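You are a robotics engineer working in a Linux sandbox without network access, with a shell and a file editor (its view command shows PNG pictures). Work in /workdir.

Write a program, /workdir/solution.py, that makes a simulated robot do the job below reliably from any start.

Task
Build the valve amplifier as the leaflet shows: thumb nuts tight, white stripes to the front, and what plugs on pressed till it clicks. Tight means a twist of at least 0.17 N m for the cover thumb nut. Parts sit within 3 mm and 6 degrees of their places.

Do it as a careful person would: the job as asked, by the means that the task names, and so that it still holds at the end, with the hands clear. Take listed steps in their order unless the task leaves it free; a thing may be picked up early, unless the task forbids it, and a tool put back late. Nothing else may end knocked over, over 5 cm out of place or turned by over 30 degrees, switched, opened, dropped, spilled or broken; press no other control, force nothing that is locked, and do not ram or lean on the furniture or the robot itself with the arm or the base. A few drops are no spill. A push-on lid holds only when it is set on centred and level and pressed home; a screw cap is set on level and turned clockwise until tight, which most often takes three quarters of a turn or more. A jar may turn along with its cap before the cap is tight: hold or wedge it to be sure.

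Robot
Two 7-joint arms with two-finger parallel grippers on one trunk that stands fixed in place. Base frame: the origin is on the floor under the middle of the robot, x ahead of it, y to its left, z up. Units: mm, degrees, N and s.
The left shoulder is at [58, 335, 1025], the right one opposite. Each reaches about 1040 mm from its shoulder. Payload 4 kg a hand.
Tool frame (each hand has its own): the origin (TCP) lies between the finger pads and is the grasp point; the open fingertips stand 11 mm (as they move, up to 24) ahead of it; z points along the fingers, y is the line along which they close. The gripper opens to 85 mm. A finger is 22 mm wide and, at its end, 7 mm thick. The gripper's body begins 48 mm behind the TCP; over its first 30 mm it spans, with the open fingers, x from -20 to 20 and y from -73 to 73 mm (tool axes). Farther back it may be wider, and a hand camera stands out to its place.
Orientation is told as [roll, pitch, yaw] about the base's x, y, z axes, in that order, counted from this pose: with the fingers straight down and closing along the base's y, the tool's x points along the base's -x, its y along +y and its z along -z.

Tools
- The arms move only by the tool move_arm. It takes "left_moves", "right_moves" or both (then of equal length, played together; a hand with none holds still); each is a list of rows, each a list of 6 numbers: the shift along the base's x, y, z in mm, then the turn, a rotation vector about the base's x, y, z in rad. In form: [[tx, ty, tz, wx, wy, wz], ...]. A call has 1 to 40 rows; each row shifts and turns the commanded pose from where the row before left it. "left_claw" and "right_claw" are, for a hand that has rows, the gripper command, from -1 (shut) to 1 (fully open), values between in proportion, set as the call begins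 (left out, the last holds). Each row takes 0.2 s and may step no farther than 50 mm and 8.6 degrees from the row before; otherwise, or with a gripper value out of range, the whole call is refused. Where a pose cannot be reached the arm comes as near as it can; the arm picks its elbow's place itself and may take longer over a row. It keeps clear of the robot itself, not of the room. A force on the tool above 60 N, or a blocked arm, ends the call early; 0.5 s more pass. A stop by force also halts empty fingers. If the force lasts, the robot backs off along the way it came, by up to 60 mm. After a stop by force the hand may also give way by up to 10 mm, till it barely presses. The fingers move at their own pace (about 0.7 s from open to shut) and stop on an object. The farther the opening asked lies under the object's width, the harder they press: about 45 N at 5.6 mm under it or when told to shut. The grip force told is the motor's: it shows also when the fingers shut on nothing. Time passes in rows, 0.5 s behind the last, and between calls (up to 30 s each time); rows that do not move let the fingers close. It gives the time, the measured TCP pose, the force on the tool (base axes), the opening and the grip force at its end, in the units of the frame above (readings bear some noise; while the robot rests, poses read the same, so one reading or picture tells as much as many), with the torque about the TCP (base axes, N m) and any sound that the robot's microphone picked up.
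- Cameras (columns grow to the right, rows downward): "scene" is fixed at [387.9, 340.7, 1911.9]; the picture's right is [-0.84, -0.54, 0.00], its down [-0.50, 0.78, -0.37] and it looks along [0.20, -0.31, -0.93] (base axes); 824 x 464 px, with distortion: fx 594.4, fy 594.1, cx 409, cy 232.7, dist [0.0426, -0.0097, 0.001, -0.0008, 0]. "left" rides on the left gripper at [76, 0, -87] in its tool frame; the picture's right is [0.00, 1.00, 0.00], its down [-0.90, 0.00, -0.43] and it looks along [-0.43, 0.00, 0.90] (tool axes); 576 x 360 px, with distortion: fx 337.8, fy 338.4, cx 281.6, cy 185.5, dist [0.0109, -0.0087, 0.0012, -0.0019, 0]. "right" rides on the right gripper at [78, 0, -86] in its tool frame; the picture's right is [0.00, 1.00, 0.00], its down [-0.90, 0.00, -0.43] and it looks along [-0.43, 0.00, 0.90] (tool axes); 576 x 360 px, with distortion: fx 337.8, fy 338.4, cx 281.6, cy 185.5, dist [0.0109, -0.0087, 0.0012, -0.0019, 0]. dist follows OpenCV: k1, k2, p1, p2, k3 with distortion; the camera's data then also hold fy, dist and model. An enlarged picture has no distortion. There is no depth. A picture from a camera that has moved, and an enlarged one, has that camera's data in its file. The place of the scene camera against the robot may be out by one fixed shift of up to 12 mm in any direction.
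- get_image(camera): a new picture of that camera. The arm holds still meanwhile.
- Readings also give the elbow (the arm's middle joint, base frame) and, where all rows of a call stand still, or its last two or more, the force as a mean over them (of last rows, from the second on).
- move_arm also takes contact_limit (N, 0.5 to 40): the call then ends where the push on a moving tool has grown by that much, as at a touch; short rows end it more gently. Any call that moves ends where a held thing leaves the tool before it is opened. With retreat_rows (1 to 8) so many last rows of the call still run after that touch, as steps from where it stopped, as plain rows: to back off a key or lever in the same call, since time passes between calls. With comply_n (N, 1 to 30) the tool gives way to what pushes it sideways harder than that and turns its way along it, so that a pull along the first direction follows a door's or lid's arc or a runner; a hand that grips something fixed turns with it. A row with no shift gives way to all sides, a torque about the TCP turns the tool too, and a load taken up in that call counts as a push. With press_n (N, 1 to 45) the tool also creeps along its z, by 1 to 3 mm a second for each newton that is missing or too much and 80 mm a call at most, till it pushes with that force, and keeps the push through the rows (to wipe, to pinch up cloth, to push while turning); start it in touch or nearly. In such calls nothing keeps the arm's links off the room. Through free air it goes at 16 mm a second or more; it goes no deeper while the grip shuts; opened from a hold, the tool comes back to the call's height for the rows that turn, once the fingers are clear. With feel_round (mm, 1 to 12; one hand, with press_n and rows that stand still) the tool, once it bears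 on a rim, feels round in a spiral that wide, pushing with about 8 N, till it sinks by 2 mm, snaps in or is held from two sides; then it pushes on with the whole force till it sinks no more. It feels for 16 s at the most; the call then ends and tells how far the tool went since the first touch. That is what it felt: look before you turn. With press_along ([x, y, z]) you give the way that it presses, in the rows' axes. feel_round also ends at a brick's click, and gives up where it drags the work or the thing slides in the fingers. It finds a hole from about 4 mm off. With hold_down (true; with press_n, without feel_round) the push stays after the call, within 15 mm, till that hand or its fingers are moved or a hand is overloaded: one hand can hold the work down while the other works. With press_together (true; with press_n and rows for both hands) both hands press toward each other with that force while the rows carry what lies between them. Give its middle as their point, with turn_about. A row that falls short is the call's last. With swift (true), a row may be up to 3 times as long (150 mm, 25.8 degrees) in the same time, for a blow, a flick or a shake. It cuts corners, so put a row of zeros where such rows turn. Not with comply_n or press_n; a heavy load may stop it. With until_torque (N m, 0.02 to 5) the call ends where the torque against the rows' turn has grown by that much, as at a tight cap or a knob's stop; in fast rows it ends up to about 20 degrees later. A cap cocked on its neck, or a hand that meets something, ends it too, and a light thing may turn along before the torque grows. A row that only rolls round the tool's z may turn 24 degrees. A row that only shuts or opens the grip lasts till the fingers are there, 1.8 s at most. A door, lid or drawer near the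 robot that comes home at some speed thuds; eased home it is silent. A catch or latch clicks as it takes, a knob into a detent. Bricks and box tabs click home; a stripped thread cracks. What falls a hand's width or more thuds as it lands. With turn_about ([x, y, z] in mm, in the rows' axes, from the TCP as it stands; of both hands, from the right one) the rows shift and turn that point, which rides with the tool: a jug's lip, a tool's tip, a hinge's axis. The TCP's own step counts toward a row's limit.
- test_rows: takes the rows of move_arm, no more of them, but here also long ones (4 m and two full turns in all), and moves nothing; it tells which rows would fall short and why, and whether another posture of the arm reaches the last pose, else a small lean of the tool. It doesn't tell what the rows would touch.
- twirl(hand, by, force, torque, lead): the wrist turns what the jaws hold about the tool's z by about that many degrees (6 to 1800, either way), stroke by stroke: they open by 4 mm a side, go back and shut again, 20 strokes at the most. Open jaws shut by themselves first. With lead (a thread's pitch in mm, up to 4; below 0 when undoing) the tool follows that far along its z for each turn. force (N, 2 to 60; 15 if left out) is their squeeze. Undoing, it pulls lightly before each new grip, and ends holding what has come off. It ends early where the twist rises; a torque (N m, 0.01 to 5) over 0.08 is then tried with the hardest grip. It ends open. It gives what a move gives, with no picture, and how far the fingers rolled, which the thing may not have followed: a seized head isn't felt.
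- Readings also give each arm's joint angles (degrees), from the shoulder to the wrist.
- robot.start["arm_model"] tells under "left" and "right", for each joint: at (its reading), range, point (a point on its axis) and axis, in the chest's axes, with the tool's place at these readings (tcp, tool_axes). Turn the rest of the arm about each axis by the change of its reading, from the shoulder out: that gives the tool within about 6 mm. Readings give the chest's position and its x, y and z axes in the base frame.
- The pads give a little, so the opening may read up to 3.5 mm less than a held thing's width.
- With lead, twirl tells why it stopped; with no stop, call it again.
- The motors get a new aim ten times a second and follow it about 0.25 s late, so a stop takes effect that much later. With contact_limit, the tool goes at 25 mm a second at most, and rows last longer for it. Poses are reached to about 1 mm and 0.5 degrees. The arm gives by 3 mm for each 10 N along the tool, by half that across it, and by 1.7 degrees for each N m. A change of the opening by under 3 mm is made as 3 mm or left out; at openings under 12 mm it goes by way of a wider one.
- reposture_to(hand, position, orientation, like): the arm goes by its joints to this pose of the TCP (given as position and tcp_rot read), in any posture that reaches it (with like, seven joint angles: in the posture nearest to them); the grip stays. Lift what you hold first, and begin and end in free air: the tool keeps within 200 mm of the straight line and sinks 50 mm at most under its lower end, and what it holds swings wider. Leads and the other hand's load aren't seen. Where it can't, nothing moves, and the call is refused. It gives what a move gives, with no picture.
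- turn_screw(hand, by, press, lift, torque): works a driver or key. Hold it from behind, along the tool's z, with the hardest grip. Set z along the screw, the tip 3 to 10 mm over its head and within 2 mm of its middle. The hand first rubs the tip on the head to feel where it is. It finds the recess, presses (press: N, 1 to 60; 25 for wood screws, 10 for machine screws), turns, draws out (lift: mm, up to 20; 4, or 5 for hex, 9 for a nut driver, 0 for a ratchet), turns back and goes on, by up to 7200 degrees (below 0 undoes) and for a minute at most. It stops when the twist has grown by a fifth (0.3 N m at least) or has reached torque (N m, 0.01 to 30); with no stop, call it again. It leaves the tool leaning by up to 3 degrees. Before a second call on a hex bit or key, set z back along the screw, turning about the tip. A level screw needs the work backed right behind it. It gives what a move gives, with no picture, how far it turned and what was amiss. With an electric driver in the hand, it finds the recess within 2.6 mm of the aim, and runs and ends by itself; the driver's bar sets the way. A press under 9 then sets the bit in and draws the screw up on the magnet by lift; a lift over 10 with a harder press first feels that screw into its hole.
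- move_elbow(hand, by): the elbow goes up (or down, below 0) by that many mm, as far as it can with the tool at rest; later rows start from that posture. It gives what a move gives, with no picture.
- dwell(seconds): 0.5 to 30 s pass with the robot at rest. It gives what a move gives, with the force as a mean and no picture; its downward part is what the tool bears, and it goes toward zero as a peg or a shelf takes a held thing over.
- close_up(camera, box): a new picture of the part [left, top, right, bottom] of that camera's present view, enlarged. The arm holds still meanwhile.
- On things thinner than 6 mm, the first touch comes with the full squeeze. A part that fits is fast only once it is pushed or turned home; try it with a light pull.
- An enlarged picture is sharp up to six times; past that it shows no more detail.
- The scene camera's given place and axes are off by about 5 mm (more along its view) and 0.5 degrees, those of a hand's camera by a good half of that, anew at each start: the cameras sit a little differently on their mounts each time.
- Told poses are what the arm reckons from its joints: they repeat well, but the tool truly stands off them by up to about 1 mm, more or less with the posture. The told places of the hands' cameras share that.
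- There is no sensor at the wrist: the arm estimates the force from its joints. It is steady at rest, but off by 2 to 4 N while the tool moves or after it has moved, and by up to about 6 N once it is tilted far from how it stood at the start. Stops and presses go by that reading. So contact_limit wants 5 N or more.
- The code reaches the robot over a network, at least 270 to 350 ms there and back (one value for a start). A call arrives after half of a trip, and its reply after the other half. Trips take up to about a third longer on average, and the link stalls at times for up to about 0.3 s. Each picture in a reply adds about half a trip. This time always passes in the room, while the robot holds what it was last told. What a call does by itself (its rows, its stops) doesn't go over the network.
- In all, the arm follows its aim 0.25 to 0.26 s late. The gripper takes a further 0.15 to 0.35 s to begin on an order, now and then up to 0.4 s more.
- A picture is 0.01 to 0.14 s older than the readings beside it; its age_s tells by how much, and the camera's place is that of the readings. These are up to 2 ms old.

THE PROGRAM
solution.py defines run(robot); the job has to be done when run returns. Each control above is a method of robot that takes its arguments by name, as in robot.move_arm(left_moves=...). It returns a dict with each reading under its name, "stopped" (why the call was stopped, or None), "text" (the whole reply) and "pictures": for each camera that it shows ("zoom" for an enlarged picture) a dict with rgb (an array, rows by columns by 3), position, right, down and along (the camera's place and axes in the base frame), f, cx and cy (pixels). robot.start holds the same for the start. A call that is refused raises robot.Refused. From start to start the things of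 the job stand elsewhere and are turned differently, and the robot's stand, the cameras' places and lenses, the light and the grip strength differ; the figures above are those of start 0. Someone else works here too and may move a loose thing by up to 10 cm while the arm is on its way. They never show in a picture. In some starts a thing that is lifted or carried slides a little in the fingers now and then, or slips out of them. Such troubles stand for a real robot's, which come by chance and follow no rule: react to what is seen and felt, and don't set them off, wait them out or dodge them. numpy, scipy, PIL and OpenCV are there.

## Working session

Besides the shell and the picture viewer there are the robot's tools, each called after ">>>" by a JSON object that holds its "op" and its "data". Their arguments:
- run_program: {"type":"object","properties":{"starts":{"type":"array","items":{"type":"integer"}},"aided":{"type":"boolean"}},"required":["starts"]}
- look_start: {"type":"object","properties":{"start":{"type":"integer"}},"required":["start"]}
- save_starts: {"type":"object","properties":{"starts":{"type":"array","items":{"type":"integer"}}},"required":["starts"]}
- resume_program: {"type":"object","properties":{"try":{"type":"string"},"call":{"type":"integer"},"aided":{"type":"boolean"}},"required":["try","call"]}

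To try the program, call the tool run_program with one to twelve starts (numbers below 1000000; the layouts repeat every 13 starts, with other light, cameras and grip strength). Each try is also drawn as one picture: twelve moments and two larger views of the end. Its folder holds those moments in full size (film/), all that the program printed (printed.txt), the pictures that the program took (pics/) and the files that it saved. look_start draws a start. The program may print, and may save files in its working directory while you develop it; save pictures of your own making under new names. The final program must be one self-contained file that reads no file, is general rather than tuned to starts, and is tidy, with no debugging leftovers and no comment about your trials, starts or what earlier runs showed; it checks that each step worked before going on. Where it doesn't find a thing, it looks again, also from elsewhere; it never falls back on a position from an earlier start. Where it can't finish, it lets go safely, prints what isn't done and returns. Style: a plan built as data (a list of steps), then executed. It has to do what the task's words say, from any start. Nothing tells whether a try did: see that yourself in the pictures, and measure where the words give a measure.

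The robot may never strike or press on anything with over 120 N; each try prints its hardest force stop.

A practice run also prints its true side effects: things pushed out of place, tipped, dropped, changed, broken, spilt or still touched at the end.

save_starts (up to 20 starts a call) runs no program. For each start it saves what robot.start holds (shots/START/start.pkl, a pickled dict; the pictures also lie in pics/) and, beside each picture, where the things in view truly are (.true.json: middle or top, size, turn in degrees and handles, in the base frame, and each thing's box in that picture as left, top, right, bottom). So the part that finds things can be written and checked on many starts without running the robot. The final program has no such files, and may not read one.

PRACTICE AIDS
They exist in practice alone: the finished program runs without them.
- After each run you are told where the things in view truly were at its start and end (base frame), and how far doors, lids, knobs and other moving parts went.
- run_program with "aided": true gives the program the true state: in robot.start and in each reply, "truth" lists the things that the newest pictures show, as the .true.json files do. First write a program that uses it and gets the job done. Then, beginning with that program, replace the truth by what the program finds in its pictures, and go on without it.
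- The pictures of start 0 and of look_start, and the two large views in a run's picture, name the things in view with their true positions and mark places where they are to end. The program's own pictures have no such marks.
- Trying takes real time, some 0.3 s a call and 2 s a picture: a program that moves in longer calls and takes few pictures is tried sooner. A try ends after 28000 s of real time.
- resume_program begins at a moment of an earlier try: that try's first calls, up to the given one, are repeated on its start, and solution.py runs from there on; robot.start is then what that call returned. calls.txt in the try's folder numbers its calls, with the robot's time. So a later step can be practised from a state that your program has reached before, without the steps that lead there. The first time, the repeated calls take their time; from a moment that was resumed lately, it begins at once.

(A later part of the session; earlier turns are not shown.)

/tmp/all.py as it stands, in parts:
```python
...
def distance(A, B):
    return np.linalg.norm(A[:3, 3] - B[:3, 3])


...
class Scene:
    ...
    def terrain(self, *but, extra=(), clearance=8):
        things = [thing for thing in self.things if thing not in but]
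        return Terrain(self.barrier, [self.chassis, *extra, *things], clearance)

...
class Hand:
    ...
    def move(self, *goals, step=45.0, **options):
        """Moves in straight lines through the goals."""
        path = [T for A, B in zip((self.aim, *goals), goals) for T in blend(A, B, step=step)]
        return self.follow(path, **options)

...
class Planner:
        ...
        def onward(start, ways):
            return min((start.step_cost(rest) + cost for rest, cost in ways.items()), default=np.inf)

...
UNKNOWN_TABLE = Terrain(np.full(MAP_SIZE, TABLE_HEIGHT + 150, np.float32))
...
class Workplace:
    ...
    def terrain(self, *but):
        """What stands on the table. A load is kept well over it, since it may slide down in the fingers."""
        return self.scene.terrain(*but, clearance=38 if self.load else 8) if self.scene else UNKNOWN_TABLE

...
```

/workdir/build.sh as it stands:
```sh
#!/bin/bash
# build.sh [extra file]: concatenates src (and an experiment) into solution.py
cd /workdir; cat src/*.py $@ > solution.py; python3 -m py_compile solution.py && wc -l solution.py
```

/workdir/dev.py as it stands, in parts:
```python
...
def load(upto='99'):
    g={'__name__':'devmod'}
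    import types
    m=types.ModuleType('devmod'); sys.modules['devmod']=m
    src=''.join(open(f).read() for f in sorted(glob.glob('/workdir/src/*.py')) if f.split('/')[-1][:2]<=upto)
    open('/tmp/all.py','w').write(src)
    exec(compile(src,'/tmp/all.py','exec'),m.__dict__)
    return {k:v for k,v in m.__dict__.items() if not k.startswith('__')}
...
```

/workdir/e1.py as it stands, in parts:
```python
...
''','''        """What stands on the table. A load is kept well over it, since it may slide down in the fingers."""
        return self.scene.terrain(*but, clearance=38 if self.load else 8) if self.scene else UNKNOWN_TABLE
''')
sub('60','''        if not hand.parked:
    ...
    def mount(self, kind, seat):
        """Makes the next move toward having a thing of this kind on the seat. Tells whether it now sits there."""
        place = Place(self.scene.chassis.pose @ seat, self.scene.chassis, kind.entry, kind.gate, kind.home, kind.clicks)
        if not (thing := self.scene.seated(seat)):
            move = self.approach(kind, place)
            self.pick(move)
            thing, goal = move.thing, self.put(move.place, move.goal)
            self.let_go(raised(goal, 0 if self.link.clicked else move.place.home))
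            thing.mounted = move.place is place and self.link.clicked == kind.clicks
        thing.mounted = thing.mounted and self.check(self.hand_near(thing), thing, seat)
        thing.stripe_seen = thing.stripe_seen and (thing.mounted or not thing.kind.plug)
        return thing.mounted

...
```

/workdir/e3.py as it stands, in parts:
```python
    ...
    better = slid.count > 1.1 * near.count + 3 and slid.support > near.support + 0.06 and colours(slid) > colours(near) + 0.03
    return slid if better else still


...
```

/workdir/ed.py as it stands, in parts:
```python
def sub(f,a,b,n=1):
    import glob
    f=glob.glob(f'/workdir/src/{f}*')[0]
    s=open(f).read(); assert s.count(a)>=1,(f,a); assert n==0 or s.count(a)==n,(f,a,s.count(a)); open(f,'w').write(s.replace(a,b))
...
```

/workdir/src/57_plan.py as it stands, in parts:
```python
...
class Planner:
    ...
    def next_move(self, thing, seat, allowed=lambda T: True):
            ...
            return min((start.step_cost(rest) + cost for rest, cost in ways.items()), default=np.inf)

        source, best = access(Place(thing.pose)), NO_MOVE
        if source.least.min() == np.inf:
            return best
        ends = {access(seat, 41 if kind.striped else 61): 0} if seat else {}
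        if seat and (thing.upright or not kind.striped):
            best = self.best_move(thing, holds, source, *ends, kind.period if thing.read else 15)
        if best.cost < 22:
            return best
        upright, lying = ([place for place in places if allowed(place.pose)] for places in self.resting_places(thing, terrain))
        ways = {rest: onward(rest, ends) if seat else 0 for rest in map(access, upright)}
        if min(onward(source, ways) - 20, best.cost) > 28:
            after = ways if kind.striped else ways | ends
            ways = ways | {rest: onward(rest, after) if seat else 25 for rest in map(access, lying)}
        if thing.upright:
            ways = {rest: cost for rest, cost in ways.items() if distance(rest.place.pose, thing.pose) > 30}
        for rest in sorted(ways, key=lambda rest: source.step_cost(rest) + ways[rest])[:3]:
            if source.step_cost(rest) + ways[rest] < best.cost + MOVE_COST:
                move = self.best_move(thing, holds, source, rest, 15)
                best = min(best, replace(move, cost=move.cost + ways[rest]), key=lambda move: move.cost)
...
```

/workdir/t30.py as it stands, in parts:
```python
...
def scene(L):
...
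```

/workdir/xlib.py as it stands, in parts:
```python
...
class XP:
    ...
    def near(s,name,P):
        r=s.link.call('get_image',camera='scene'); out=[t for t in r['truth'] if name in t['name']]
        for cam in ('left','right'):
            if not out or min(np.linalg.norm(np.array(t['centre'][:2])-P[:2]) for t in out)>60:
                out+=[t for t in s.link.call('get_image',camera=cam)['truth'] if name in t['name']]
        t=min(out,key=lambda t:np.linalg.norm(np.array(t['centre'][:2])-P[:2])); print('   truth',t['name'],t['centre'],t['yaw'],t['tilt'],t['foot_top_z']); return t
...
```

```bash
cd /workdir && cat src/53_find.py
```

```text
# ---------------------------------------------------------------------------
# Finding things by their colours
# ---------------------------------------------------------------------------

STEEP_ENOUGH = 0.4  # the sine of the flattest line of sight that tells where a thing lies


def tones(rgb):
    """Brightness and two hues, on a scale on which they vary evenly."""
    r, g, b = np.log(np.maximum(rgb, 0) + 25).T
    return (r + g + b) / 3, r - g, g - b


def likelihoods(rgb, names=MATERIAL):
    """For each material, the log-likelihood that each of these pixels shows it."""
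    seen, odds = tones(rgb), np.full((len(names), len(rgb)), -2.5, np.float32)
    for row, name in zip(odds, names):
        for rank, look in enumerate(np.float32(LOOKS[name])):
            misfit = sum(((value - usual) / spread) ** 2 for value, usual, spread in zip(seen, tones(look[:3]), look[3:]))
            np.maximum(row, -np.log(look[3:]).sum() - 3.5 * np.log1p(misfit / 4) - min(rank, 1), out=row)
    return odds


def colour_balance(views):
    """The factors that give the mat its usual colour in the pictures of one camera."""
    rgb = np.vstack([view.rgb[::5, ::5].reshape(-1, 3) for view in views])
    usual = PALETTE[MATERIAL["mat"]]

    def mat_pixels(balance):
        odds = likelihoods(rgb * balance, ("mat", "table", "plate"))
        return (odds[0] > np.maximum(odds[1:].max(0), 5)) & (rgb @ balance > 330), odds.max(0).sum()

    trials = np.float32([np.exp(light + np.array([red, 0, blue])) for light in (-0.3, -0.15, 0, 0.15, 0.3)
                         for red in (-0.1, -0.05, 0, 0.05, 0.1) for blue in (-0.16, -0.08, 0, 0.08, 0.16)])
    balance = max(trials, key=lambda trial: mat_pixels(trial)[1])
    for _ in range(3):
        mat = mat_pixels(balance)[0]
        balance = usual / np.median(rgb[mat], axis=0) if mat.mean() > 0.02 else balance
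    return balance


class Evidence:
    """What the pixels of a view look like, against what is so far believed to be in each."""

    def __init__(self, view):
        self.view, self.eye = view, view.eye.astype(np.float32)
        self.size = (view.size + 1) // 2
        self.odds = likelihoods(view.rgb[::2, ::2].reshape(-1, 3))
        self.rays = view.rays(2 * np.indices(self.size[::-1])[::-1].reshape(2, -1).T)
        self.masked = np.isfinite(trace(view.hands, view.eye, self.rays)[0]).reshape(self.size[::-1])
        self.begin()

    def begin(self, scene=None):
        """Believes in bare ground and in what the scene holds. The hands, foreign things and flat rays tell nothing."""
        odds = self.odds[[MATERIAL["mat"], MATERIAL["table"]]]
        self.believed, self.depth = odds.max(0), np.full(len(self.rays), 5000, np.float32)
        blind = ndimage.binary_dilation(self.masked, iterations=3).ravel() | (self.rays[:, 2] > -STEEP_ENOUGH)
        if scene:
            drop = (scene.table.pose[2, 3] - self.eye[2]) / np.minimum(self.rays[:, 2:], -1e-3)
            spots = cells(self.eye + drop * self.rays)
            blind |= scene.foreign[spots]
            self.believed = np.select([scene.off_mat[spots] < -12, scene.off_mat[spots] > 15], odds, self.believed)
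            for body in [scene.chassis, *scene.things]:
                self.explain(body)
        self.depth[blind] = 0

    def locate(self, points):
        """The flat index of the pixel of each point, and whether the view holds it."""
        p = (points - self.eye) @ self.view.pose[:3, :3].astype(np.float32)
        scale = np.float32(self.view.f / 2) / np.maximum(p[..., 2], 1)
        u, v = ((p[..., k] * scale + np.float32(self.view.centre[k] / 2 + 1.5)).astype(np.int32) - 1 for k in (0, 1))
        inside = (u >= 0) & (u < self.size[0]) & (v >= 0) & (v < self.size[1])
        return (v * self.size[0] + u) * inside, inside

    def explain(self, body):
        """Takes the body as found."""
        depth, material, _ = trace([body], self.view.eye, self.rays)
        nearer = np.flatnonzero(depth < self.depth)
        self.depth[nearer], self.believed[nearer] = depth[nearer], self.odds[material[nearer], nearer]

    def gain(self, shape, poses, spacing):
        """For each pose: how much better a shape there explains the view (log-likelihood by mm2)."""
        gains = np.zeros(len(poses), np.float32)
        near = np.flatnonzero(self.view.shows(self.view.project(poses[:, :3, 3]), -40))
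        points, normals, materials, areas = shape.skin(spacing)
        for chunk in np.array_split(near, 1 + len(near) * len(points) // 300000):
            places = carried(poses[chunk], points)
            index, inside = self.locate(places)
            to_eye = np.einsum("kij,ki->kj", poses[chunk, :3, :3], self.eye - poses[chunk, :3, 3])
            span = np.sqrt(np.einsum("knj,knj->kn", places - self.eye, places - self.eye))
            facing = (to_eye @ normals.T - np.sum(points * normals, 1)) / span
            weight = np.maximum(facing, 0) * areas * (inside & (span < self.depth[index] + 2))
            weight *= (points[:, 2] >= 0) | (poses[chunk, 2, 2, None] < 0.8)  # pins stand in a holder
            odds = self.odds[materials, index] - self.believed[index]
            gains[chunk] = np.sum(weight * odds.clip(-DOUBT[materials], 5), 1)
        return gains


def total_gain(evidence, shape, poses, spacing):
    return sum(one.gain(shape, np.asarray(poses), spacing) for one in evidence)


def climb(evidence, body, spacing, steps):
    """Moves a body uphill in its gain, by steps of (shift, lift, yaw, tilt). Gives its pose."""
    T = body.pose
    for step in steps:
        sizes = np.r_[step[0], step[0], step[1], np.radians([step[3], step[3], step[2]])]
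        moves = [move for move in np.vstack([np.diag(sizes), -np.diag(sizes)]) if move.any()]
        for _ in range(5):
            poses = [T] + [twist(move, apply(T, body.shape.middle)) @ T for move in moves]
            gains = total_gain(evidence, body.shape, poses, spacing)
            if gains[1:].max() <= gains[0]:
                break
            T = poses[gains.argmax()]
    return T


def seen_as(evidence, materials, height):
    """For each view and each cell of the map at this height: its likeness to these materials, and whether it shows."""
    places = np.dstack([MAP_PLACES, np.broadcast_to(height, MAP_SIZE)]).astype(np.float32)
    odds, shown = [], []
    for one in evidence:
        index, inside = one.locate(places)
        odds.append(np.stack([one.odds[MATERIAL[name], index] for name in materials]))
        shown.append(inside & (one.depth[index] > 0))
    return np.stack(odds, 1), np.stack(shown)


def opened(mask, radius):
    return cv2.morphologyEx(mask.astype(np.uint8), cv2.MORPH_OPEN, disc(radius)) > 0


def fit_chassis(views, T):
    return fit_edges(views, Body(CHASSIS, T), belief(6, (0.02, 0.02, 3)), reaches=(5, 3, 2, 1.5), spacing=5).pose


def fit_alone(view, chassis):
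    """The fit of the chassis in one view, whose camera may be out of true."""
    level = fit_edges([view], chassis, belief((8, 8, 0.1), (0.01, 0.01, 0.5)), reaches=(10, 7, 4), spacing=8)
    return fit_edges([view], Body(CHASSIS, level.pose), belief(6, 1), reaches=(2.5, 1.5, 1), spacing=4)


def find_chassis(evidence, table):
    """The chassis as these views show it, or None."""
    height = table + MAT_THICKNESS + PLATE_HEIGHT
    (plate, mat), shown = seen_as(evidence, ("plate", "mat"), height)
    votes = np.sum(shown * np.where(plate > np.maximum(mat, 2), 1, -1), 0) > 0
    crowd = cv2.GaussianBlur(votes.astype(np.float32), (0, 0), 70 / CELL)
    middle = np.r_[MAP_PLACES.reshape(-1, 2)[crowd.argmax()], height]
    poses = np.array([offset @ shift(middle) @ turn(Z, yaw) for offset in lattice((45, 45, 0), 15)
                      for yaw in range(0, 180, 6)])
    start = poses[total_gain(evidence, CHASSIS, poses, 22).argmax()]
    views, options = [one.view for one in evidence], []
    for T in (start, start @ turn(Z, 180)):
        T = climb(evidence, Body(CHASSIS, T), 9, [(8, 0, 3, 0), (4, 4, 1.5, 0), (2, 2, 0.7, 0)])
        chassis = Body(CHASSIS, fit_chassis(views, T))
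        fits = [fit_alone(view, chassis) for view in views]
        options.append((sum(fit.count * (fit.support - 0.5) for fit in fits), chassis))
    log('chassis merits', [round(o[0]) for o in options])  #DEV
    merit, chassis = max(options, key=lambda option: option[0])
    return chassis if merit > 50 else None


def camera_turns(groups, chassis):
    """For each group of views, the turn of its camera about the fingers with which all agree on the chassis."""
    size = 6 + 3 * len(groups)
    normal, right = np.eye(size) / np.radians(0.3) ** 2, np.zeros(size)
    normal[:6, :6] = belief(20, (0.03, 0.03, 5))
    for number, views in enumerate(groups):
        for view in views:
            fit = fit_alone(view, chassis)
            if fit.support > 0.5 and fit.count > 60:
                R, J = view.pose[:3, :3], np.eye(6, size)
                lever = chassis.middle - view.hands[0].pose[:3, 3]
                J[:, 6 + 3 * number:9 + 3 * number] = -np.vstack([np.cross(R.T, lever).T, R])
                weight = np.linalg.inv(np.linalg.inv(fit.information + belief(20, 5)) + np.linalg.inv(belief(0.7, 0.1)))
                normal += J.T @ weight @ J
                right += J.T @ weight @ motion(chassis.pose, fit.pose, chassis.middle)
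    return np.linalg.solve(normal, right)[6:].reshape(-1, 3)


def best_span(coordinates, scores):
    """The stretch of a coordinate over which the scores add up to most, and that sum."""
    order = np.argsort(coordinates)
    sums = np.cumsum(scores[order])
    end = np.argmax(sums - np.minimum.accumulate(sums))
    begin = np.argmin(sums[:end + 1])
    return coordinates[order[[begin, end]]], sums[end] - sums[begin]


def find_mat(evidence, table):
    """The mat as a body, and the map of where bare table or mat shows."""
    (mat, wood), shown = seen_as(evidence, ("mat", "table"), table + MAT_THICKNESS)
    votes = np.sum(shown * (np.maximum(mat, wood) > 2) * np.clip(mat - wood, -2, 1), 0)[::2, ::2]
    places, votes, options = MAP_PLACES[::2, ::2][votes != 0], votes[votes != 0], []
    for yaw in range(-10, 11):
        along = places @ turn(Z, yaw)[:2, :2]
        spans = np.array([[-np.inf, np.inf], np.median(along[votes > 0, 1]) + np.array([-250, 250])])
        for k in (0, 1, 0):
            within = (spans[1 - k, 0] <= along[:, 1 - k]) & (along[:, 1 - k] <= spans[1 - k, 1])
            spans[k], total = best_span(along[within, k], votes[within])
        options.append((total, yaw, spans))
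    _, yaw, spans = max(options, key=lambda option: option[0])
    slab = Shape(boxes=[((*spans[:, 0] - [0, 2], 0), (*spans[:, 1] + [2, 0], MAT_THICKNESS), "bore", "mat")])
    return Body(slab, shift(0, 0, table) @ turn(Z, yaw)), opened(np.any(shown & (wood > np.maximum(mat, 2)), 0), 4)


@dataclass(eq=False)
class Thing(Body):
    """A loose or mounted thing. Its shape has no stripe, so that only a reading of the stripe turns it about its axis."""
    kind: Kind = None
    mounted: bool = False
    stripe_seen: bool = False

    @property
    def upright(self):
        return lean(self.pose) < 35

    @property
    def lying(self):
        return 35 <= lean(self.pose) < 145

    @property
    def read(self):
        return self.stripe_seen or not self.kind.striped

    @property
    def overturned(self):
        """Its pose if its ends were the other way round."""
        return self.pose @ turn(X, 180, self.shape.middle)

    def lies_like(self, other):
        return np.linalg.norm(self.middle - other.middle) < 4 and self.pose[:3, 2] @ other.pose[:3, 2] > 0.99


class Scene:
    """What is known of the table and of all that stands on it."""

    def __init__(self, evidence, chassis):
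        self.chassis, self.things = chassis, []
        table = chassis.pose[2, 3] - PLATE_HEIGHT - MAT_THICKNESS
        self.mat, wood = find_mat(evidence, table)
        self.table = Body(Shape(boxes=[((0, -1000, -20), (1500, 1000, 0), "table", "table")]), shift(0, 0, table))
        spots = apply(inverse(self.mat.pose), np.dstack([MAP_PLACES, np.zeros(MAP_SIZE)]))
        self.off_mat = np.maximum(self.mat.shape.low - spots, spots - self.mat.shape.high)[..., :2].max(-1)
        self.ground = (table + MAT_THICKNESS * (self.off_mat < 1)).astype(np.float32)
        patches, _ = ndimage.label(opened(~wood & (self.off_mat > 0), 36))
        self.foreign = (patches > 0) & (np.bincount(patches.ravel())[patches] > (150 / CELL) ** 2)  # clutter or floor
        behind = (spots[..., 0] > self.mat.shape.high[0] + 8) & ~wood
        self.foreign = ndimage.binary_dilation(self.foreign, iterations=40, mask=self.foreign | behind)
        clutter = self.foreign & (MAP_PLACES[..., 0] > self.mat.middle[0])
        self.leeway = np.where(self.off_mat > 0, CELL * ndimage.distance_transform_edt(~clutter), np.inf)
        self.barrier = self.ground + np.minimum(2 * CELL * ndimage.distance_transform_edt(clutter), 250).astype(np.float32)
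        beside = (self.off_mat < 190) & (MAP_PLACES[..., 0] > self.mat.middle[0] + self.mat.shape.low[0] - self.mat.shape.middle[0])
        self.vacant = (self.off_mat < 25) | (beside & wood & (self.leeway > 30))  # where things may be set down
        self.range = self.off_mat + 1000 * ndimage.binary_erosion(self.foreign, disc(12))  # how far out things lie

    def bodies(self, *but):
        return [self.chassis, self.mat, self.table, *(thing for thing in self.things if thing not in but)]

    def terrain(self, *but, extra=(), clearance=8):
        things = [thing for thing in self.things if thing not in but]
        return Terrain(self.barrier, [self.chassis, *extra, *things], clearance)

    def move_chassis(self, T):
        """Takes the chassis to be at this pose, with all that is on it."""
        moved = T @ inverse(self.chassis.pose)
        for body in [self.chassis, *(thing for thing in self.things if thing.mounted)]:
            body.pose = moved @ body.pose

    def built(self):
        """The chassis as one body with the parts that have clicked onto it, and all other bodies."""
        riders = {thing: seat for kind in KINDS.values() if kind.clicks for seat in kind.seats if (thing := self.seated(seat))}
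        shape = stacked(CHASSIS, *((thing.shape, tuple(seat[:3, 3])) for thing, seat in riders.items()))
        return Body(shape, self.chassis.pose), self.bodies(*riders)[1:]

    def seated(self, seat):
        """The thing that is mounted on a seat of the chassis, or None."""
        return next((thing for thing in self.things if thing.mounted and distance(thing.pose, self.chassis.pose @ seat) < 15), None)

    def floor(self, points):
        """The height of the table, the mat or the chassis' plate under these points."""
        on_plate = np.all(np.abs(apply(inverse(self.chassis.pose), points)[..., :2]) < CHASSIS.high[:2], -1)
        return np.where(on_plate, self.chassis.pose[2, 3], self.ground[cells(points)])

    def settled(self, thing):
        """The thing's pose if it rests on level ground, else the pose that it has; and how far to trust it."""
        axis = thing.pose[:3, 2]
        rest = Z * np.sign(axis[2]) if abs(axis[2]) > 0.7 else unit(axis * [1, 1, 0])
        T = twist(np.r_[0, 0, 0, swing(axis, rest)], thing.middle) @ thing.pose
        points = apply(T, thing.kind.shape.hull(4))
        in_ring = thing.kind.plug and thing.upright
        foot = T[2, 3] - RING_HEIGHT if in_ring else points[:, 2].min()
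        contact = points[points[:, 2] < points[:, 2].min() + 3.5]
        heights = self.floor(np.vstack([contact + 4 * way for way in (X, Y, -X, -Y)]))
        rough = heights.max() > self.ground.max() + 1 or np.ptp(heights) > 1 or (foot - heights[0] > 7 and not in_ring)
        if rough or (thing.kind.shape is COVER and rest[2] == 0):
            return thing.pose, belief(4, (7, 7, 12))
        tilt = 0.4 if rest[2] else 2.5
        return shift(0, 0, heights[0] - foot) @ T, belief((4, 4, 0.5), (tilt, tilt, 12))

    def in_ring(self, thing):
        return thing.kind.plug and thing.upright and thing.pose[2, 3] < self.ground[cells(thing.pose[:3, 3])] + 2 * RING_HEIGHT

    def ensemble(self, thing):
        """The shape to seek a thing by, which for a plug takes in its ring, and the other bodies."""
        if not self.in_ring(thing):
            return thing.shape, self.bodies(thing)
        rings = [ring for ring in self.things if ring.shape is RING and distance(ring.pose, thing.pose) < 25]
        return stacked(thing.shape, (RING, (0, 0, -RING_HEIGHT))), self.bodies(thing, *rings)

    def fit(self, thing, views, reach=4.5, extra=()):
        """The fit of a thing that lies within this reach of where it is thought to be."""
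        (T, prior), (shape, others) = self.settled(thing), self.ensemble(thing)
        T = slide_to_edges(views, Body(shape, T), lattice((reach, reach, 0), 1.5), [*others, *extra])
        return fit_edges(views, Body(shape, T), prior, [*others, *extra], (2.5, 1.5, 0.8))

    def seeds(self, evidence, within):
        """Spots at which the views see something that they don't explain."""
        places = np.dstack([MAP_PLACES, self.ground])[::2, ::2]
        places[..., 2] = self.floor(places) + 8
        votes = np.zeros(places.shape[:2], np.float32)
        for one in evidence:
            index, inside = one.locate(places.astype(np.float32))
            strange = (one.odds.max(0) - one.believed > 1.5)[index]
            votes += inside * (np.linalg.norm(places - one.eye, axis=2) < one.depth[index]) * (2.0 * strange - 0.99)
        busy = cv2.GaussianBlur((votes > 0).astype(np.float32), (0, 0), 2.2) > 0.22
        return (places - 8 * Z)[busy & (self.range[::2, ::2] < within) & (np.indices(busy.shape).sum(0) % 2 == 0)]

    def guesses(self, evidence, kind, spots):
        """Distinct poses at which a thing of this kind may be."""
        shape, rests = kind.shape.plain, np.array(kind.rests(), np.float32)
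        poses = np.tile(rests, (len(spots), 1, 1, 1))
        poses[..., :3, 3] += spots[:, None]
        gains = total_gain(evidence, shape, poses.reshape(-1, 4, 4), shape.radius / 2.2).reshape(poses.shape[:2])
        leading = (gains >= np.sort(gains)[:, -min(3, len(rests)), None]) & (gains > 0.3 * kind.least_gain)
        poses = poses[leading | ((np.abs(rests[:, 2, 2]) > 0.9) & (gains > -kind.least_gain))]
        gains = total_gain(evidence, shape, poses, min(shape.radius / 4.5, 8))
        poses, distinct = poses[np.argsort(-gains)[:np.sum(gains > 0.7 * kind.least_gain)]], []
        middles = carried(poses, shape.middle[None])[:, 0]
        while len(poses):
            distinct.append(poses[0].astype(float))
            apart = np.linalg.norm(middles - middles[0], axis=1) > 0.35 * shape.radius + 4
            other = apart | (poses[:, :3, 2] @ poses[0, :3, 2] < 0.8)
            poses, middles = poses[other], middles[other]
        return distinct + [self.chassis.pose @ seat for seat in kind.seats]

    def clashes(self, thing):
        """Whether a thing would lie well inside another."""
        points = apply(thing.pose, thing.kind.shape.skin(5)[0])
        others = [other for other in self.things if not (other.kind.name == "ring" and thing.kind.plug and thing.upright)]
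        if not any(distance(thing.pose, self.chassis.pose @ seat) < 15 for seat in thing.kind.seats):
            others.append(self.chassis)
        return any(np.mean(other.gap(points) < -3) > 0.1 for other in others
                   if np.linalg.norm(other.middle - thing.middle) < other.shape.radius + thing.shape.radius)

    def lacking(self, kind):
        return kind.count - sum(thing.kind is kind for thing in self.things)

    def ring_under(self, thing):
        """The ring in which a plug must stand, if it is not yet known."""
        foot = np.r_[thing.pose[:2, 3], self.ground[cells(thing.pose[:3, 3])]]
        known = any(other.shape is RING and np.linalg.norm(other.pose[:3, 3] - foot) < 15 for other in self.things)
        return [Thing(RING, shift(foot), KINDS["ring"])] if self.in_ring(thing) and not known else []

    def search(self, evidence, within=220):
        """Adds the things that are lacking. Colours propose each, and its edges must bear it out."""
        for one in evidence:
            one.begin(self)
        views, spots = [one.view for one in evidence], self.seeds(evidence, within)
        sought, queue, tick, merits = list(filter(self.lacking, KINDS.values())), [], itertools.count(), {}

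        def offer(thing, stage, trust):
            gain = total_gain(evidence, thing.shape, [thing.pose], thing.shape.radius / 7)[0]
            if gain * max(trust, 1) > thing.kind.least_gain:
                heapq.heappush(queue, (-gain * trust, next(tick), thing, stage, trust, len(self.things)))

        for kind in sought:
            for T in self.guesses(evidence, kind, spots):
                offer(Thing(kind.shape.plain, T, kind), "guessed", 1.3)
        while queue:
            score, _, thing, stage, trust, known_then = heapq.heappop(queue)
            if self.lacking(thing.kind) < -1:
                continue
            if known_then < len(self.things):
                offer(thing, stage, trust)
            elif stage == "guessed":
                free = 0 if thing.upright and thing.kind.plug or not thing.kind.radius else 1
                thing.pose = climb(evidence, thing, thing.shape.radius / 6, [(3, 0, 8, 0), (1.5, 2 * free, 4, 6 * free)])
                offer(thing, "placed", 1.0)
            elif self.clashes(thing):
                continue
            elif stage in ("placed", "rival"):
                fit = self.fit(thing, views)
                thing.pose = fit.pose
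                among_clutter = self.leeway[cells(thing.middle)] < 40
                if fit.support > (0.7 if among_clutter else 0.5) and fit.count > 8:
                    offer(thing, "borne out", fit.support ** 2)
                    if stage == "placed" and thing.kind.plug:
                        for kind in (kind for kind in sought if kind.plug and kind is not thing.kind):
                            offer(Thing(kind.shape.plain, thing.pose, kind), "rival", 1.0)
            else:
                for new in [thing, *self.ring_under(thing)]:
                    merits[new] = -score * trust
                    self.things.append(new)
                    for one in evidence:
                        one.explain(new)
        for thing in sorted(merits, key=merits.get):
            if self.lacking(thing.kind) < 0:
                self.things.remove(thing)
```

```bash
cd /workdir && cat src/30_parts.py; cat t66.py t67.py; cat t70.py; cat ed.py; sed -n 1,60p t30.py
```

```text
# ---------------------------------------------------------------------------
# The kit. Each part has its origin in the face that it sits on, z up and its stripe toward -y.
# The chassis has its origin in the middle of its plate, and its front toward -y.
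# ---------------------------------------------------------------------------

TABLE_HEIGHT = 750.0  # about; the chassis tells it more closely
PLATE_HEIGHT = 50.0
MAT_THICKNESS = 11.0
SOCKET_HEIGHT = 12.0
RING_HEIGHT = 15.0
STUD_TOP = 61.0

FILTER_SOCKETS = [(-52, 62), (52, 62)]
RECTIFIER_SOCKETS = [(0, -12)]
POWER_SOCKETS = [(-122, -12), (-61, -12), (61, -12), (122, -12)]
DRIVER_SOCKETS = [(-122, -74), (122, -74)]
SOCKETS = FILTER_SOCKETS + RECTIFIER_SOCKETS + POWER_SOCKETS + DRIVER_SOCKETS
STUDS = [(-118, 62), (118, 62)]
FUSE_HOLDER = (0, 62)
SHAFTS = [(-58, -72), (0, -72), (58, -72)]

CHASSIS = Shape(
    lathes=[(c, (16.5, 0, "china side", 16.5, 12, "china", 10.3, 12, "groove", 0, 12)) for c in SOCKETS]
    + [(FUSE_HOLDER, (8.6, 0, "black", 8.6, 22.5, "iron", 4.7, 22.5, "hole", 0, 22.5))]
    + [(c, (3, 43.5, "steel", 3, 60, "steel", 2, STUD_TOP, "steel", 0, STUD_TOP)) for c in STUDS]
    + [(c, (5.7, 0, "steel", 5.7, 2, "steel", 2.9, 2, "steel", 2.9, 15.5, "steel", 2, 16.5, "steel", 0, 16.5))
       for c in SHAFTS],
    boxes=[((-149.7, -104.7, -PLATE_HEIGHT), (149.7, 104.7, 0), "wall", "plate"),
           ((149.7, -106, -PLATE_HEIGHT), (162, 106, 0.3), "cheek", "cheek"),
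           ((-162, -106, -PLATE_HEIGHT), (-149.7, 106, 0.3), "cheek", "cheek")]
    + [((x - 22.5, y - 22.5, 0), (x + 22.5, y + 22.5, 43.5), "iron", "iron") for x, y in STUDS],
    marks=[((x - 1, y - 15.7, 12), (x + 1, y - 11.7, 12.05), "mark") for x, y in SOCKETS])


def octal_base(paint):
    return 0, -12, paint, 4, -12, paint, 4, -9.5, "pins", 9.5, -9.5, "pins", 9.5, 0, paint, 15.3, 0, paint, 15.3, 20


def valve(paint, radius, height):
    dome = [value for angle in np.radians([0, 20, 40, 60, 78])
            for value in (radius * np.cos(angle), height - 13 + 13 * np.sin(angle), "mirror")]
    profile = (*octal_base(paint), "glass", min(radius, 14), 20, "glass", radius, 30, "glass", *dome, 0, height)
    return Shape([((0, 0), profile)], marks=[((-2, -15.4, 1), (2, -15.3, 19.5), "stripe")])


RECTIFIER, POWER_VALVE, DRIVER = valve("black", 18.1, 91.3), valve("brown", 14.4, 77.3), valve("red", 13.4, 57.3)
CAPACITOR = Shape([((0, 0), (*octal_base("black"), "blue", 14.9, 20.2, "blue", 14.9, 57,
                             "blue", 13.3, 59, "blue", 11.5, 59, "lid", 0, 59))],
                  marks=[((-2, -15.4, 1), (2, -15.3, 55), "stripe")])
COVER = Shape([((0, 0), (4.5, 49.05, "hole", 0, 49.05))], [((-28.1, -28.1, 0), (28.1, 28.1, 49), "green", "green top")])
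NUT = Shape([((0, 0), (0, 0, "hole", 3, 0, "brass", 7, 0, "brass side", 7, 5, "brass", 12.4, 5, "brass side",
                       12.4, 14, "brass", 3, 14, "hole", 0, 14))])
FUSE = Shape([((0, 0), (0, -20, "steel", 3.2, -20, "steel", 3.2, 0, "orange", 9, 0, "orange", 9, 13,
                        "orange", 8, 14, "orange", 0, 14))])
KNOB = Shape([((0, 0), (0, 0, "hole", 4, 0, "black", 13, 0, "black", 13, 17.8, "gloss", 12, 18.8, "gloss", 0, 18.8))],
             marks=[((-1.1, -13.1, 1.2), (1.1, -13, 17.8), "stripe"), ((-1.1, -12, 18.8), (1.1, -1.5, 18.85), "stripe")])
RING = Shape([((0, 0), (18, 0, "wood", 18, RING_HEIGHT, "wood top", 11, RING_HEIGHT, "bore", 11, 0, "mat", 0, 0))])
FUSE_STAND = Shape([((0, 0), (11.8, 0, "wood", 11.8, 21, "wood top", 4.5, 21, "hole", 0, 21))])


@dataclass(eq=False)
class Kind:
    """A kind of thing: its shape, how it comes to rest, and how it goes onto the chassis."""
    name: str
    shape: Shape
    count: int
    radius: float = 0.0  # of the drum on which it lies on its side
    seats: tuple = ()  # its poses on the chassis
    entry: float = 0.0  # how high over its seat it stands if it misses
    gate: float = 0.0  # once it is lower than this, it has gone in
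    home: float = 0.0  # how high over its seat it then comes to rest, till it is made fast
    period: int = 15  # the least turn after which it looks the same, as far as the planner cares
    plug: bool = False  # stands upright only in a ring
    clicks: bool = True

    @property
    def striped(self):
        return bool(self.shape.marks)

    @property
    def least_gain(self):
        return 1.5 * self.shape.radius ** 2

    def standing(self, yaw=0.0):
        return turn(Z, yaw) @ shift(0, 0, RING_HEIGHT if self.plug else FUSE_STAND.high[2] * (self.shape is FUSE))

    def lying(self, yaw):
        return shift(0, 0, self.radius) @ turn(Z, yaw) @ turn(Y, 90) @ shift(-self.shape.middle[2] * Z)

    def rests(self):
        """Its poses on level ground, with its middle over the origin."""
        if self.shape is COVER:
            return [self.standing(yaw) for yaw in range(0, 90, 15)]
        on_its_head = [shift(self.shape.high[2] * Z) @ turn(Y, 180)] * (self.shape in (FUSE, NUT))
        return [self.standing(), *on_its_head, *(self.lying(yaw) for yaw in range(0, 360, 15) if self.radius)]


def seats(places, height):
    return tuple(shift(x, y, height) for x, y in places)


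def plug_kind(name, shape, radius, sockets):
    return Kind(name, shape, len(sockets), radius, seats(sockets, SOCKET_HEIGHT), 12, 6.5, 2.5, period=360, plug=True)


KINDS = {kind.name: kind for kind in (
    Kind("cover", COVER, 2, 28.1, seats(STUDS, 0), entry=44, gate=3, period=90, clicks=False),
    Kind("thumb nut", NUT, 2, 12.2, seats(STUDS, 49), entry=12, gate=9, home=6, clicks=False),
    Kind("fuse carrier", FUSE, 1, 9, seats([FUSE_HOLDER], 22.5), entry=20, gate=16, home=2.5),
    plug_kind("capacitor", CAPACITOR, 15.1, FILTER_SOCKETS),
    plug_kind("rectifier", RECTIFIER, 17.5, RECTIFIER_SOCKETS),
    plug_kind("power valve", POWER_VALVE, 15, POWER_SOCKETS),
    plug_kind("driver valve", DRIVER, 15, DRIVER_SOCKETS),
    Kind("knob", KNOB, 3, 13, seats(SHAFTS, 3), entry=13.5, gate=9, home=1.7, period=360),
    Kind("ring", RING, 9), Kind("fuse stand", FUSE_STAND, 1))}


def fingertip(width):
    """How far the fingertips stand ahead of the TCP at this opening."""
    return np.sqrt(57.15 ** 2 - (width / 2 - 5.7) ** 2) - 32.6


def pad_edges(width):
    """The light edges of the finger pads, as the hand's camera sees them, against the dark of the fingers."""
    half, tip = width / 2, fingertip(width)
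    return Shape(boxes=[((10, -200, -200), (10.7, 200, 200), "rubber", "rubber")],
                 marks=[((10.7, y, tip - 38), (10.75, y + 5.1, tip - 4.1), "pad") for y in (half + 1.7, -half - 6.8)])


@functools.lru_cache(maxsize=None)
def gripper(width):
    """The hand and its wrist in the tool frame, at an opening in whole mm."""
    half, tip, shut = width / 2, fingertip(width), 1 - width / 85
    knuckle = np.array([half + 7, tip - 45])
    corner = np.array([half + 25, tip - 51])
    links = [((12.7, -77.6), knuckle, 19.5, 5), (knuckle, corner, 13.5, 2),
             (corner, (62 - 4 * shut, 26 * shut - 90), 13.5, 4), ((62 - 4 * shut, 26 * shut - 90), (40, -85), 8, 2)]
    side = [((-11, half, tip - 38), (11, half + 7, tip)), ((-7.5, half + 7, tip - 45), (7.5, half + 13, tip - 6))]
    for start, end, depth, count in links:
        side += [((-depth, y - 6, z - 6), (depth, y + 6, z + 6)) for y, z in np.linspace(start, end, count + 1)]
    boxes = side + [((low[0], -high[1], low[2]), (high[0], -low[1], high[2])) for low, high in side]
    boxes += [((-15, -20, -62), (15, 20, -49)), ((-15, -33, -74), (15, 33, -62)), ((-20, -43, -100), (20, 43, -74)),
              ((-53, -17, -121), (-28, 17, -83)), ((67, -13, -116), (99, 13, -83)), ((38, -6, -126), (70, 6, -103)),
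              ((30, -49, -170), (79, 49, -136))]
    barrel = (0, -370, "finger", 62, -370, "finger", 62, -255, "finger", 38, -255, "finger", 38, -98, "finger", 0, -98)
    return Shape([((0, 0), barrel)], [(low, high, "finger", "finger") for low, high in boxes])


@functools.lru_cache(maxsize=None)
def gripper_points(width):
    """Points on the hand, closest together at its fingertips."""
    zones = ((5, -20, 50), (11, -125, -20), (24, -400, -125))
    hulls = [(gripper(width).hull(spacing), low, high) for spacing, low, high in zones]
    return np.vstack([points[(low < points[:, 2]) & (points[:, 2] <= high)] for points, low, high in hulls])
from vv import *
import t30,time
st=pickle.load(open('shots/1/start.pkl','rb')); H=[t30.FakeHand(n,st) for n in ('left','right')]
v,S,held,d=get('runs/021_start148',49)
P=Planner(S,H)
thing=[t for t in S.things if t.kind.name=='capacitor' and not t.mounted][0]
near = sorted((o for o in S.things if o.kind.seats and not o.mounted and o is not thing), key=lambda o: np.linalg.norm(o.middle - thing.middle))[:5]
print([(o.kind.name,o.middle.round()) for o in near])
print([(o.pose[:2,3].round()) for o in S.things if o.shape is RING])
def diff(absent):
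    A=Access(H,thing.kind,holds_of(thing.kind),Place(thing.pose),S.terrain(thing,*absent)); return round(A.least.min(),1),A.margins.max()
for r in range(6): print(r,diff(near[:r]), diff([o for o in near if o is not near[r%5]]))
t=time.time(); m=P.clearing_move(thing); print(m.cost,time.time()-t)
for o in near[:3]:
    m=P.next_move(o,None); print(o.kind.name,m.cost,m.goal[:3,3] if m.thing else None)
kind=thing.kind; terrain=S.terrain(thing); holds=holds_of(kind)
up,ly=P.resting_places(thing,terrain); print([p.pose[:3,3].round() for p in up],[p.pose[:3,3].round() for p in ly[::4]])
acc=lambda p,s=61:Access(H,kind,holds,p,terrain,s)
src=acc(Place(thing.pose)); seat=Place(S.chassis.pose@kind.seats[1],S.chassis,kind.entry,kind.gate,kind.home); end=acc(seat,41)
tilt=np.array([round(np.degrees(np.arctan2(-T[0,2],-T[2,2]))) for T in holds.poses])
print('src',sorted(set(tilt[np.isfinite(src.least.min(0))].tolist())), np.isfinite(src.least).sum(1))
U=[acc(p) for p in up]; Ls=[acc(p) for p in ly]
for u in U: print('up',sorted(set(tilt[np.isfinite(u.least.min(0))].tolist())),src.step_cost(u),u.step_cost(end),min([l.step_cost(u) for l in Ls],default=None))
print([round(src.step_cost(l),1) for l in Ls])
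m=P.next_move(thing,seat); print(m.cost)
from vv import *
import t30,time,re
st=pickle.load(open('shots/1/start.pkl','rb')); H=[t30.FakeHand(n,st) for n in ('left','right')]
v,S,held,d=get('runs/022_start144',89)
for h,x in zip(H,d['hands']): h.mount=x[1]; h.aim=x[3]; h.parked=x[4]
L=[l for l in open('runs/022_start144/log.txt') if l.startswith('[241 ') and ' mv r' in l]; print(L[0][:200]); H[1].q=np.array(re.search(r' q \[(.*?)\]',L[0])[1].split(),float)
P=Planner(S,H); thing=min([t for t in S.things if t.kind.name=='knob'],key=lambda t:np.linalg.norm(t.middle-[592,-394,771])); kind=thing.kind
terrain=S.terrain(thing); holds=holds_of(kind); acc=lambda p,s=61:Access(H,kind,holds,p,terrain,s)
seat=Place(S.chassis.pose@kind.seats[0],S.chassis,kind.entry,kind.gate,kind.home); end=acc(seat,41); src=acc(Place(thing.pose))
print(heading(thing.pose[:3,0]),heading(seat.pose[:3,0]),end.least.min(1),src.least.min(1),src.step_cost(end))
print(end.costs[1].min(0).round(0)); print(src.costs[1].min(0).round(0))
old=Hand.strain
def strain(s,*g):
    c=old(s,*g); print('strain',s.name,round(c,1),[round(180-lean(T)) for T in g],[round(heading(T[:3,0])) for T in g]); return c
Hand.strain=strain
m=P.best_move(thing,holds,src,end,360); print(m.cost)
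from wt import *
import time
rng=np.random.default_rng(0)
for s in sys.argv[1:]:
  folder='runs/'+s; P=pairs(folder); P=[i for i in P if i-2 not in P]
  for i in P:
    v,w,S,held,fit,tr=load_pair(folder,i)
    if fit.support<0.4: continue
    others=[b for b in S.bodies() if b is not S.table]; T0=held.pose; tool=v.hands[0].pose; jaws=tool[:3,1]; pads=apply(tool,12*Z); out=[]
    big=held.kind.plug or held.kind.shape is COVER
    for slide,ang in ((0,0),(5,0),(12,0),(24,0),(8,10),(20,-22)) if big else ((0,0),(4,0),(7,6)):
        held.pose=inverse(shift(-slide*Z)@turn(jaws,ang,pads))@T0; t=time.time()
        f=fit_held([v,w],held,others); t=time.time()-t
        (a,ca),(b,cb),(c,cc)=DEV['held']
        if not slide: ref=f.pose; out.append(f"near {b.support:.2f}/{b.count} slid {c.support:.2f}/{c.count} {'MOVED' if f is c else ''}")
        else:
            e=f.pose[:3,3]-ref[:3,3]; out.append(f"{b.support:.2f}>{c.support:.2f} {np.hypot(*e[:2]):.1f},{e[2]:.0f},{angle_between(f.pose,ref):.0f}"+('' if f is c else '!'))
    st=[side_stripe(x,held.kind.shape,ref,S.bodies()) for x in (v,w)] if held.kind.plug and tr and held.upright else []
    print(s[-3:],i,held.kind.name[:3],' | '.join(out),f'{t:.1f}s',[f"{wrap(heading(T[:3,0])-tr['yaw']):.0f}{'' if q else '?'}" if T is not None else '-' for T,q in st],flush=True)
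def sub(f,a,b,n=1):
    import glob
    f=glob.glob(f'/workdir/src/{f}*')[0]
    s=open(f).read(); assert s.count(a)>=1,(f,a); assert n==0 or s.count(a)==n,(f,a,s.count(a)); open(f,'w').write(s.replace(a,b))
def between(f,a,b,new):
    import glob
    f=glob.glob(f'/workdir/src/{f}*')[0]
    s=open(f).read(); i=s.index(a); j=s.index(b,i); open(f,'w').write(s[:i]+new+s[j:])
from t18 import *
class FakeHand(Hand):
    def __init__(s,name,start):
        s.name=name; s.side=1 if name=='left' else -1
        s.arm=Kinematics(start['arm_model'][name],pose(np.transpose(start["chest axes"]), start["chest position"]))
        s.aim=tool_pose((390,420*s.side,1170),-50*s.side,45); s.parked=False; s.mishaps=[]; s.mount=shift(77,0,-87)
        q,e=s.arm.postures([s.aim]); q=q.reshape(-1,7); e=e.ravel()-abs(q[:,6])/3; s.q=q[e.argmax()]
    @property
    def joints(s): return s.q
def scene(L):
    f=f'data/scene{L}.pkl'
    import os
    if not os.path.exists(f):
        VV,V,ch,tr=aligned(L); S=Scene([Evidence(v) for v in V],ch)
        pickle.dump({k:v for k,v in S.__dict__.items() if isinstance(v,np.ndarray)},open(f,'wb'))
    S=Scene.__new__(Scene); S.__dict__.update(pickle.load(open(f,'rb')))
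    F=pickle.load(open(f'data/found{L}.pkl','rb')); S.chassis=Body(CHASSIS,F[-1][1])
    S.things=[Thing(KINDS[m].shape.plain,T,KINDS[m]) for m,T in F[:-1]]
    return S
def tl(T): return f"{np.degrees(np.arccos(min(1,-T[2,2]))):.0f}"
if __name__=='__main__':
  st=pickle.load(open('shots/1/start.pkl','rb')); H=[FakeHand(n,st) for n in ('left','right')]
  t=time.time(); print({k.name:len(holds_of(k).poses) for k in KINDS.values() if k.seats},time.time()-t)
  for L in map(int,sys.argv[1:]):
    S=scene(L); P=Planner(S,H); rng=np.random.default_rng(L); out=[]; t0=time.time()
    for t in S.things:
        if t.upright and t.kind.period==360:
            t.stripe_seen=True; t.pose=t.pose@turn(Z,(rng.uniform(-40,40) if t.kind.plug else rng.uniform(0,360))-90-heading(t.pose[:3,0]))
    for k in KINDS.values():
        for seat in k.seats:
            place=Place(S.chassis.pose@seat,S.chassis,k.entry,k.gate,k.home)
            for _ in range(6):
                c=sorted([t for t in S.things if t.kind is k and not t.mounted],key=lambda t:not t.upright)
                for t in c:
                    m=P.next_move(t,place)
                    if m.cost<np.inf and m.margin>2: break
                    m2=P.clearing_move(t)
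                    if m2.cost<np.inf: m=m2; t=m.thing; out.append('CLEAR'); break
                    if m.cost<np.inf: break
                else: out.append(f'**{k.name} FAIL at {t.middle.round()}**'); t.mounted=True; t.pose=place.pose; break
                (m.cost>18 or m.margin<5) and out.append(f"{t.kind.name[:3]}{'' if m.place is place else '>'+str(m.goal[:2,3].round())+('L' if lean(m.goal)>45 else '')}:{m.hand.name[0]}{m.cost:.0f}({tl(t.pose@m.grasp)}/{tl(m.goal@m.grasp)} m{m.margin:.0f})")
                t.pose=m.goal; t.stripe_seen=t.upright
                if m.place is place: t.mounted=True; break
    print(L,round(time.time()-t0),' '.join(out),flush=True)
```

```bash
cd /workdir && cat > e8.py <<'EOF'
from ed import *
sub('54', """    return slid if better else still
""", """    return slid if better else near if distance(near.pose, thing.pose) > 2.8 and near.support > 0.55 else still
""")
sub('53', """    stripe_seen: bool = False
""", """    stripe_seen: bool = False
    detours: int = 0  # how often it has been set down short of its seat
""")
sub('57', "if best.cost < 22:", "if best.cost < 22 + 15 * thing.detours:")
sub('57', "if min(onward(source, ways) - 20, best.cost) > 28:", "if min(onward(source, ways) - 20, best.cost) > 28 + 15 * thing.detours:")
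sub('62', """            thing.mounted = move.place is place and self.link.clicked == kind.clicks
""", """            thing.mounted = move.place is place and self.link.clicked == kind.clicks
            thing.detours += move.place is not place
""")
sub('60', """        return self.scene.terrain(*but, clearance=38 if self.load else 8) if self.scene else UNKNOWN_TABLE
""", """        slide = min(0.45 * self.load.thing.shape.high[2], 30) if self.load else 0
        return self.scene.terrain(*but, clearance=8 + slide) if self.scene else UNKNOWN_TABLE
""")
EOF
python3 e8.py && ./build.sh && cat vv.py | head -50; OMP_NUM_THREADS=1 timeout 500 python3 t70.py 022_start151 022_start153 2>&1 | cut -c1-200 | head -30
```

```text
2605 solution.py
import dev,pickle,sys,cv2,numpy as np
G=dev.load(); globals().update(G)
def get(folder,n):
    d=pickle.load(open(f'{folder}/v/{n}.pkl','rb'))
    v=View.__new__(View); v.rgb=cv2.imdecode(d['jpg'],cv2.IMREAD_COLOR).astype('f4'); v.told=d['told']; v.pose=d['pose']; v.f=d['f']; v.centre=d['centre']
    v.size=np.array(v.rgb.shape[1::-1]); v.softer={}; v.width=d['width']; v.tool=d['tool']
    v.hands=[Body(gripper(round(np.clip(v.width+2,0,85))),d['tool'])]
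    S=thaw(folder,d) if d['chassis'] is not None else None
    held=None
    if d['load']:
        (n_,T,m,read),grasp,w=d['load']; held=Thing(KINDS[n_].shape.plain,d['tool']@inverse(grasp),KINDS[n_],m,read)
    return v,S,held,d
if __name__=='__main__':
    folder=sys.argv[1]; ims=[]
    plain='-p' in sys.argv
    for n in [a for a in sys.argv[2:] if a!='-p']:
        v,S,held,d=get(folder,int(n))
        bodies=[b for b in [S.chassis,*S.things]+([held] if held else []) if v.holds(b)] if S else []
        im=dev.overlay(G,v,[] if plain else bodies,S.bodies()+([held] if held else []) if S else [],S=1 if len(sys.argv)>6 else 1.4,spacing=2)
        cv2.putText(im,n,(5,20),0,0.7,(255,255,0),2); ims.append(im)
    dev.save('vv',ims,2 if len(ims)<5 else 3)
151 13 cov near 0.66/274 slid 0.62/256  | 0.66>0.66 0.1,0,0! | 0.17>0.62 2.3,1,2 | 0.13>0.62 2.3,1,2 | 0.19>0.66 0.2,0,0 | 0.13>0.66 0.2,0,0 0.7s []
151 26 cap near 0.74/191 slid 0.75/194  | 0.74>0.75 0.2,-0,0! | 0.40>0.75 0.2,-0,0 | 0.53>0.74 0.3,-0,0 | 0.38>0.75 0.2,-0,0 | 0.18>0.75 0.3,-0,0 0.8s ['-', '-']
151 34 cap near 0.70/264 slid 0.70/264  | 0.72>0.70 0.3,1,1! | 0.36>0.69 0.4,0,0 | 0.44>0.69 0.4,0,0 | 0.21>0.72 0.4,0,0 | 0.23>0.71 0.4,0,0 0.8s ['-', '-']
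151 48 cap near 0.75/202 slid 0.75/201  | 0.74>0.75 0.4,-1,0! | 0.33>0.75 0.5,-1,0 | 0.32>0.75 0.5,-1,0 | 0.40>0.75 0.6,-2,1 | 0.28>0.75 0.6,-1,0 0.8s ['-1', '-']
151 56 rec near 0.82/128 slid 0.69/106  | 0.67>0.81 0.6,2,0! | 0.56>0.62 1.1,-3,1 | 0.42>0.62 1.1,-3,1 | 0.37>0.81 0.2,-1,1 | 0.40>0.59 1.9,1,12 0.8s ['-', '-']
151 64 pow near 0.73/124 slid 0.81/120  | 0.74>0.73 0.2,-0,1! | 0.40>0.72 0.2,-0,1 | 0.35>0.74 0.2,-0,1 | 0.12>0.74 0.2,-0,1 | 0.43>0.73 0.2,-0,1 0.8s ['-', '-']
151 72 pow near 0.82/122 slid 0.83/122  | 0.82>0.83 0.2,-0,0! | 0.30>0.83 0.1,-0,0 | 0.35>0.83 0.1,-0,0 | 0.29>0.82 0.2,-0,0 | 0.23>0.77 0.2,-0,0 0.7s ['1', '-']
151 79 dri near 0.89/207 slid 0.88/204  | 0.90>0.89 0.1,0,1! | 0.42>0.88 0.1,0,1 | 0.28>0.88 0.1,0,1 | 0.20>0.90 0.1,0,1 | 0.40>0.90 0.2,0,0 0.8s ['-', '-']
151 88 kno near 0.72/130 slid 0.72/130  | 0.71>0.72 0.3,-0,0! | 0.26>0.71 0.2,-0,1 0.3s []
153 13 cov near 0.71/282 slid 0.67/268  | 0.67>0.67 0.4,1,0! | 0.48>0.68 0.4,1,0 | 0.26>0.67 0.4,1,0 | 0.30>0.69 0.3,1,0 | 0.11>0.68 0.3,1,0 0.7s []
153 21 cap near 0.77/306 slid 0.76/300  | 0.77>0.76 0.1,0,0! | 0.45>0.76 0.1,0,0 | 0.43>0.76 0.1,0,0 | 0.38>0.77 0.1,0,0 | 0.22>0.77 0.1,0,0 0.7s ['-', '-']
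153 35 cap near 0.97/255 slid 0.95/251  | 0.90>0.96 0.6,-1,1! | 0.50>0.95 0.7,-1,1 | 0.40>0.95 0.7,-1,1 | 0.34>0.96 0.7,-1,1 | 0.19>0.95 0.7,-1,1 0.8s ['-', '-']
153 57 cap near 0.78/330 slid 0.79/332  | 0.78>0.78 0.7,-0,0! | 0.39>0.79 0.8,-0,0 | 0.36>0.79 0.8,-0,0 | 0.20>0.79 0.8,-0,0 | 0.26>0.77 1.0,-0,0 0.8s ['-0', '-']
153 66 rec near 0.90/126 slid 0.90/128  | 0.65>0.90 0.1,-1,0 | 0.44>0.90 0.1,-1,0 | 0.56>0.70 0.2,-0,3 | 0.27>0.89 3.9,8,9! | 0.44>0.77 0.1,-1,1 0.7s ['-', '-']
153 77 pow near 0.86/125 slid 0.86/125  | 0.50>0.86 0.3,-1,0 | 0.48>0.86 0.3,-1,0 | 0.34>0.86 0.3,-1,0 | 0.24>0.86 0.5,-1,1 | 0.34>0.86 0.3,-1,0 0.8s ['-', '-']
153 85 pow near 0.72/127 slid 0.69/122  | 0.60>0.70 0.3,-1,0 | 0.39>0.69 0.9,-1,3 | 0.34>0.69 0.9,-1,3 | 0.33>0.73 0.2,0,4 | 0.22>0.78 0.5,-1,1 0.9s ['-', '-']
153 93 dri near 0.86/139 slid 0.85/138  | 0.86>0.86 0.2,0,0! | 0.36>0.86 0.2,-0,0 | 0.22>0.86 0.2,-0,0 | 0.38>0.86 0.2,0,0 | 0.46>0.87 0.2,0,0 0.8s ['-', '-']
153 106 kno near 0.80/93 slid 0.81/94  | 0.80>0.81 0.0,-0,0! | 0.50>0.82 1.0,7,6! 0.3s []
```

```bash
cd /workdir && OMP_NUM_THREADS=1 python3 vv.py runs/022_start152 82 83 84 85 && cp view/vv.png view/a1.png; OMP_NUM_THREADS=1 python3 vv.py runs/021_start147 181 182 183 184
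```

```text
(no output)
```

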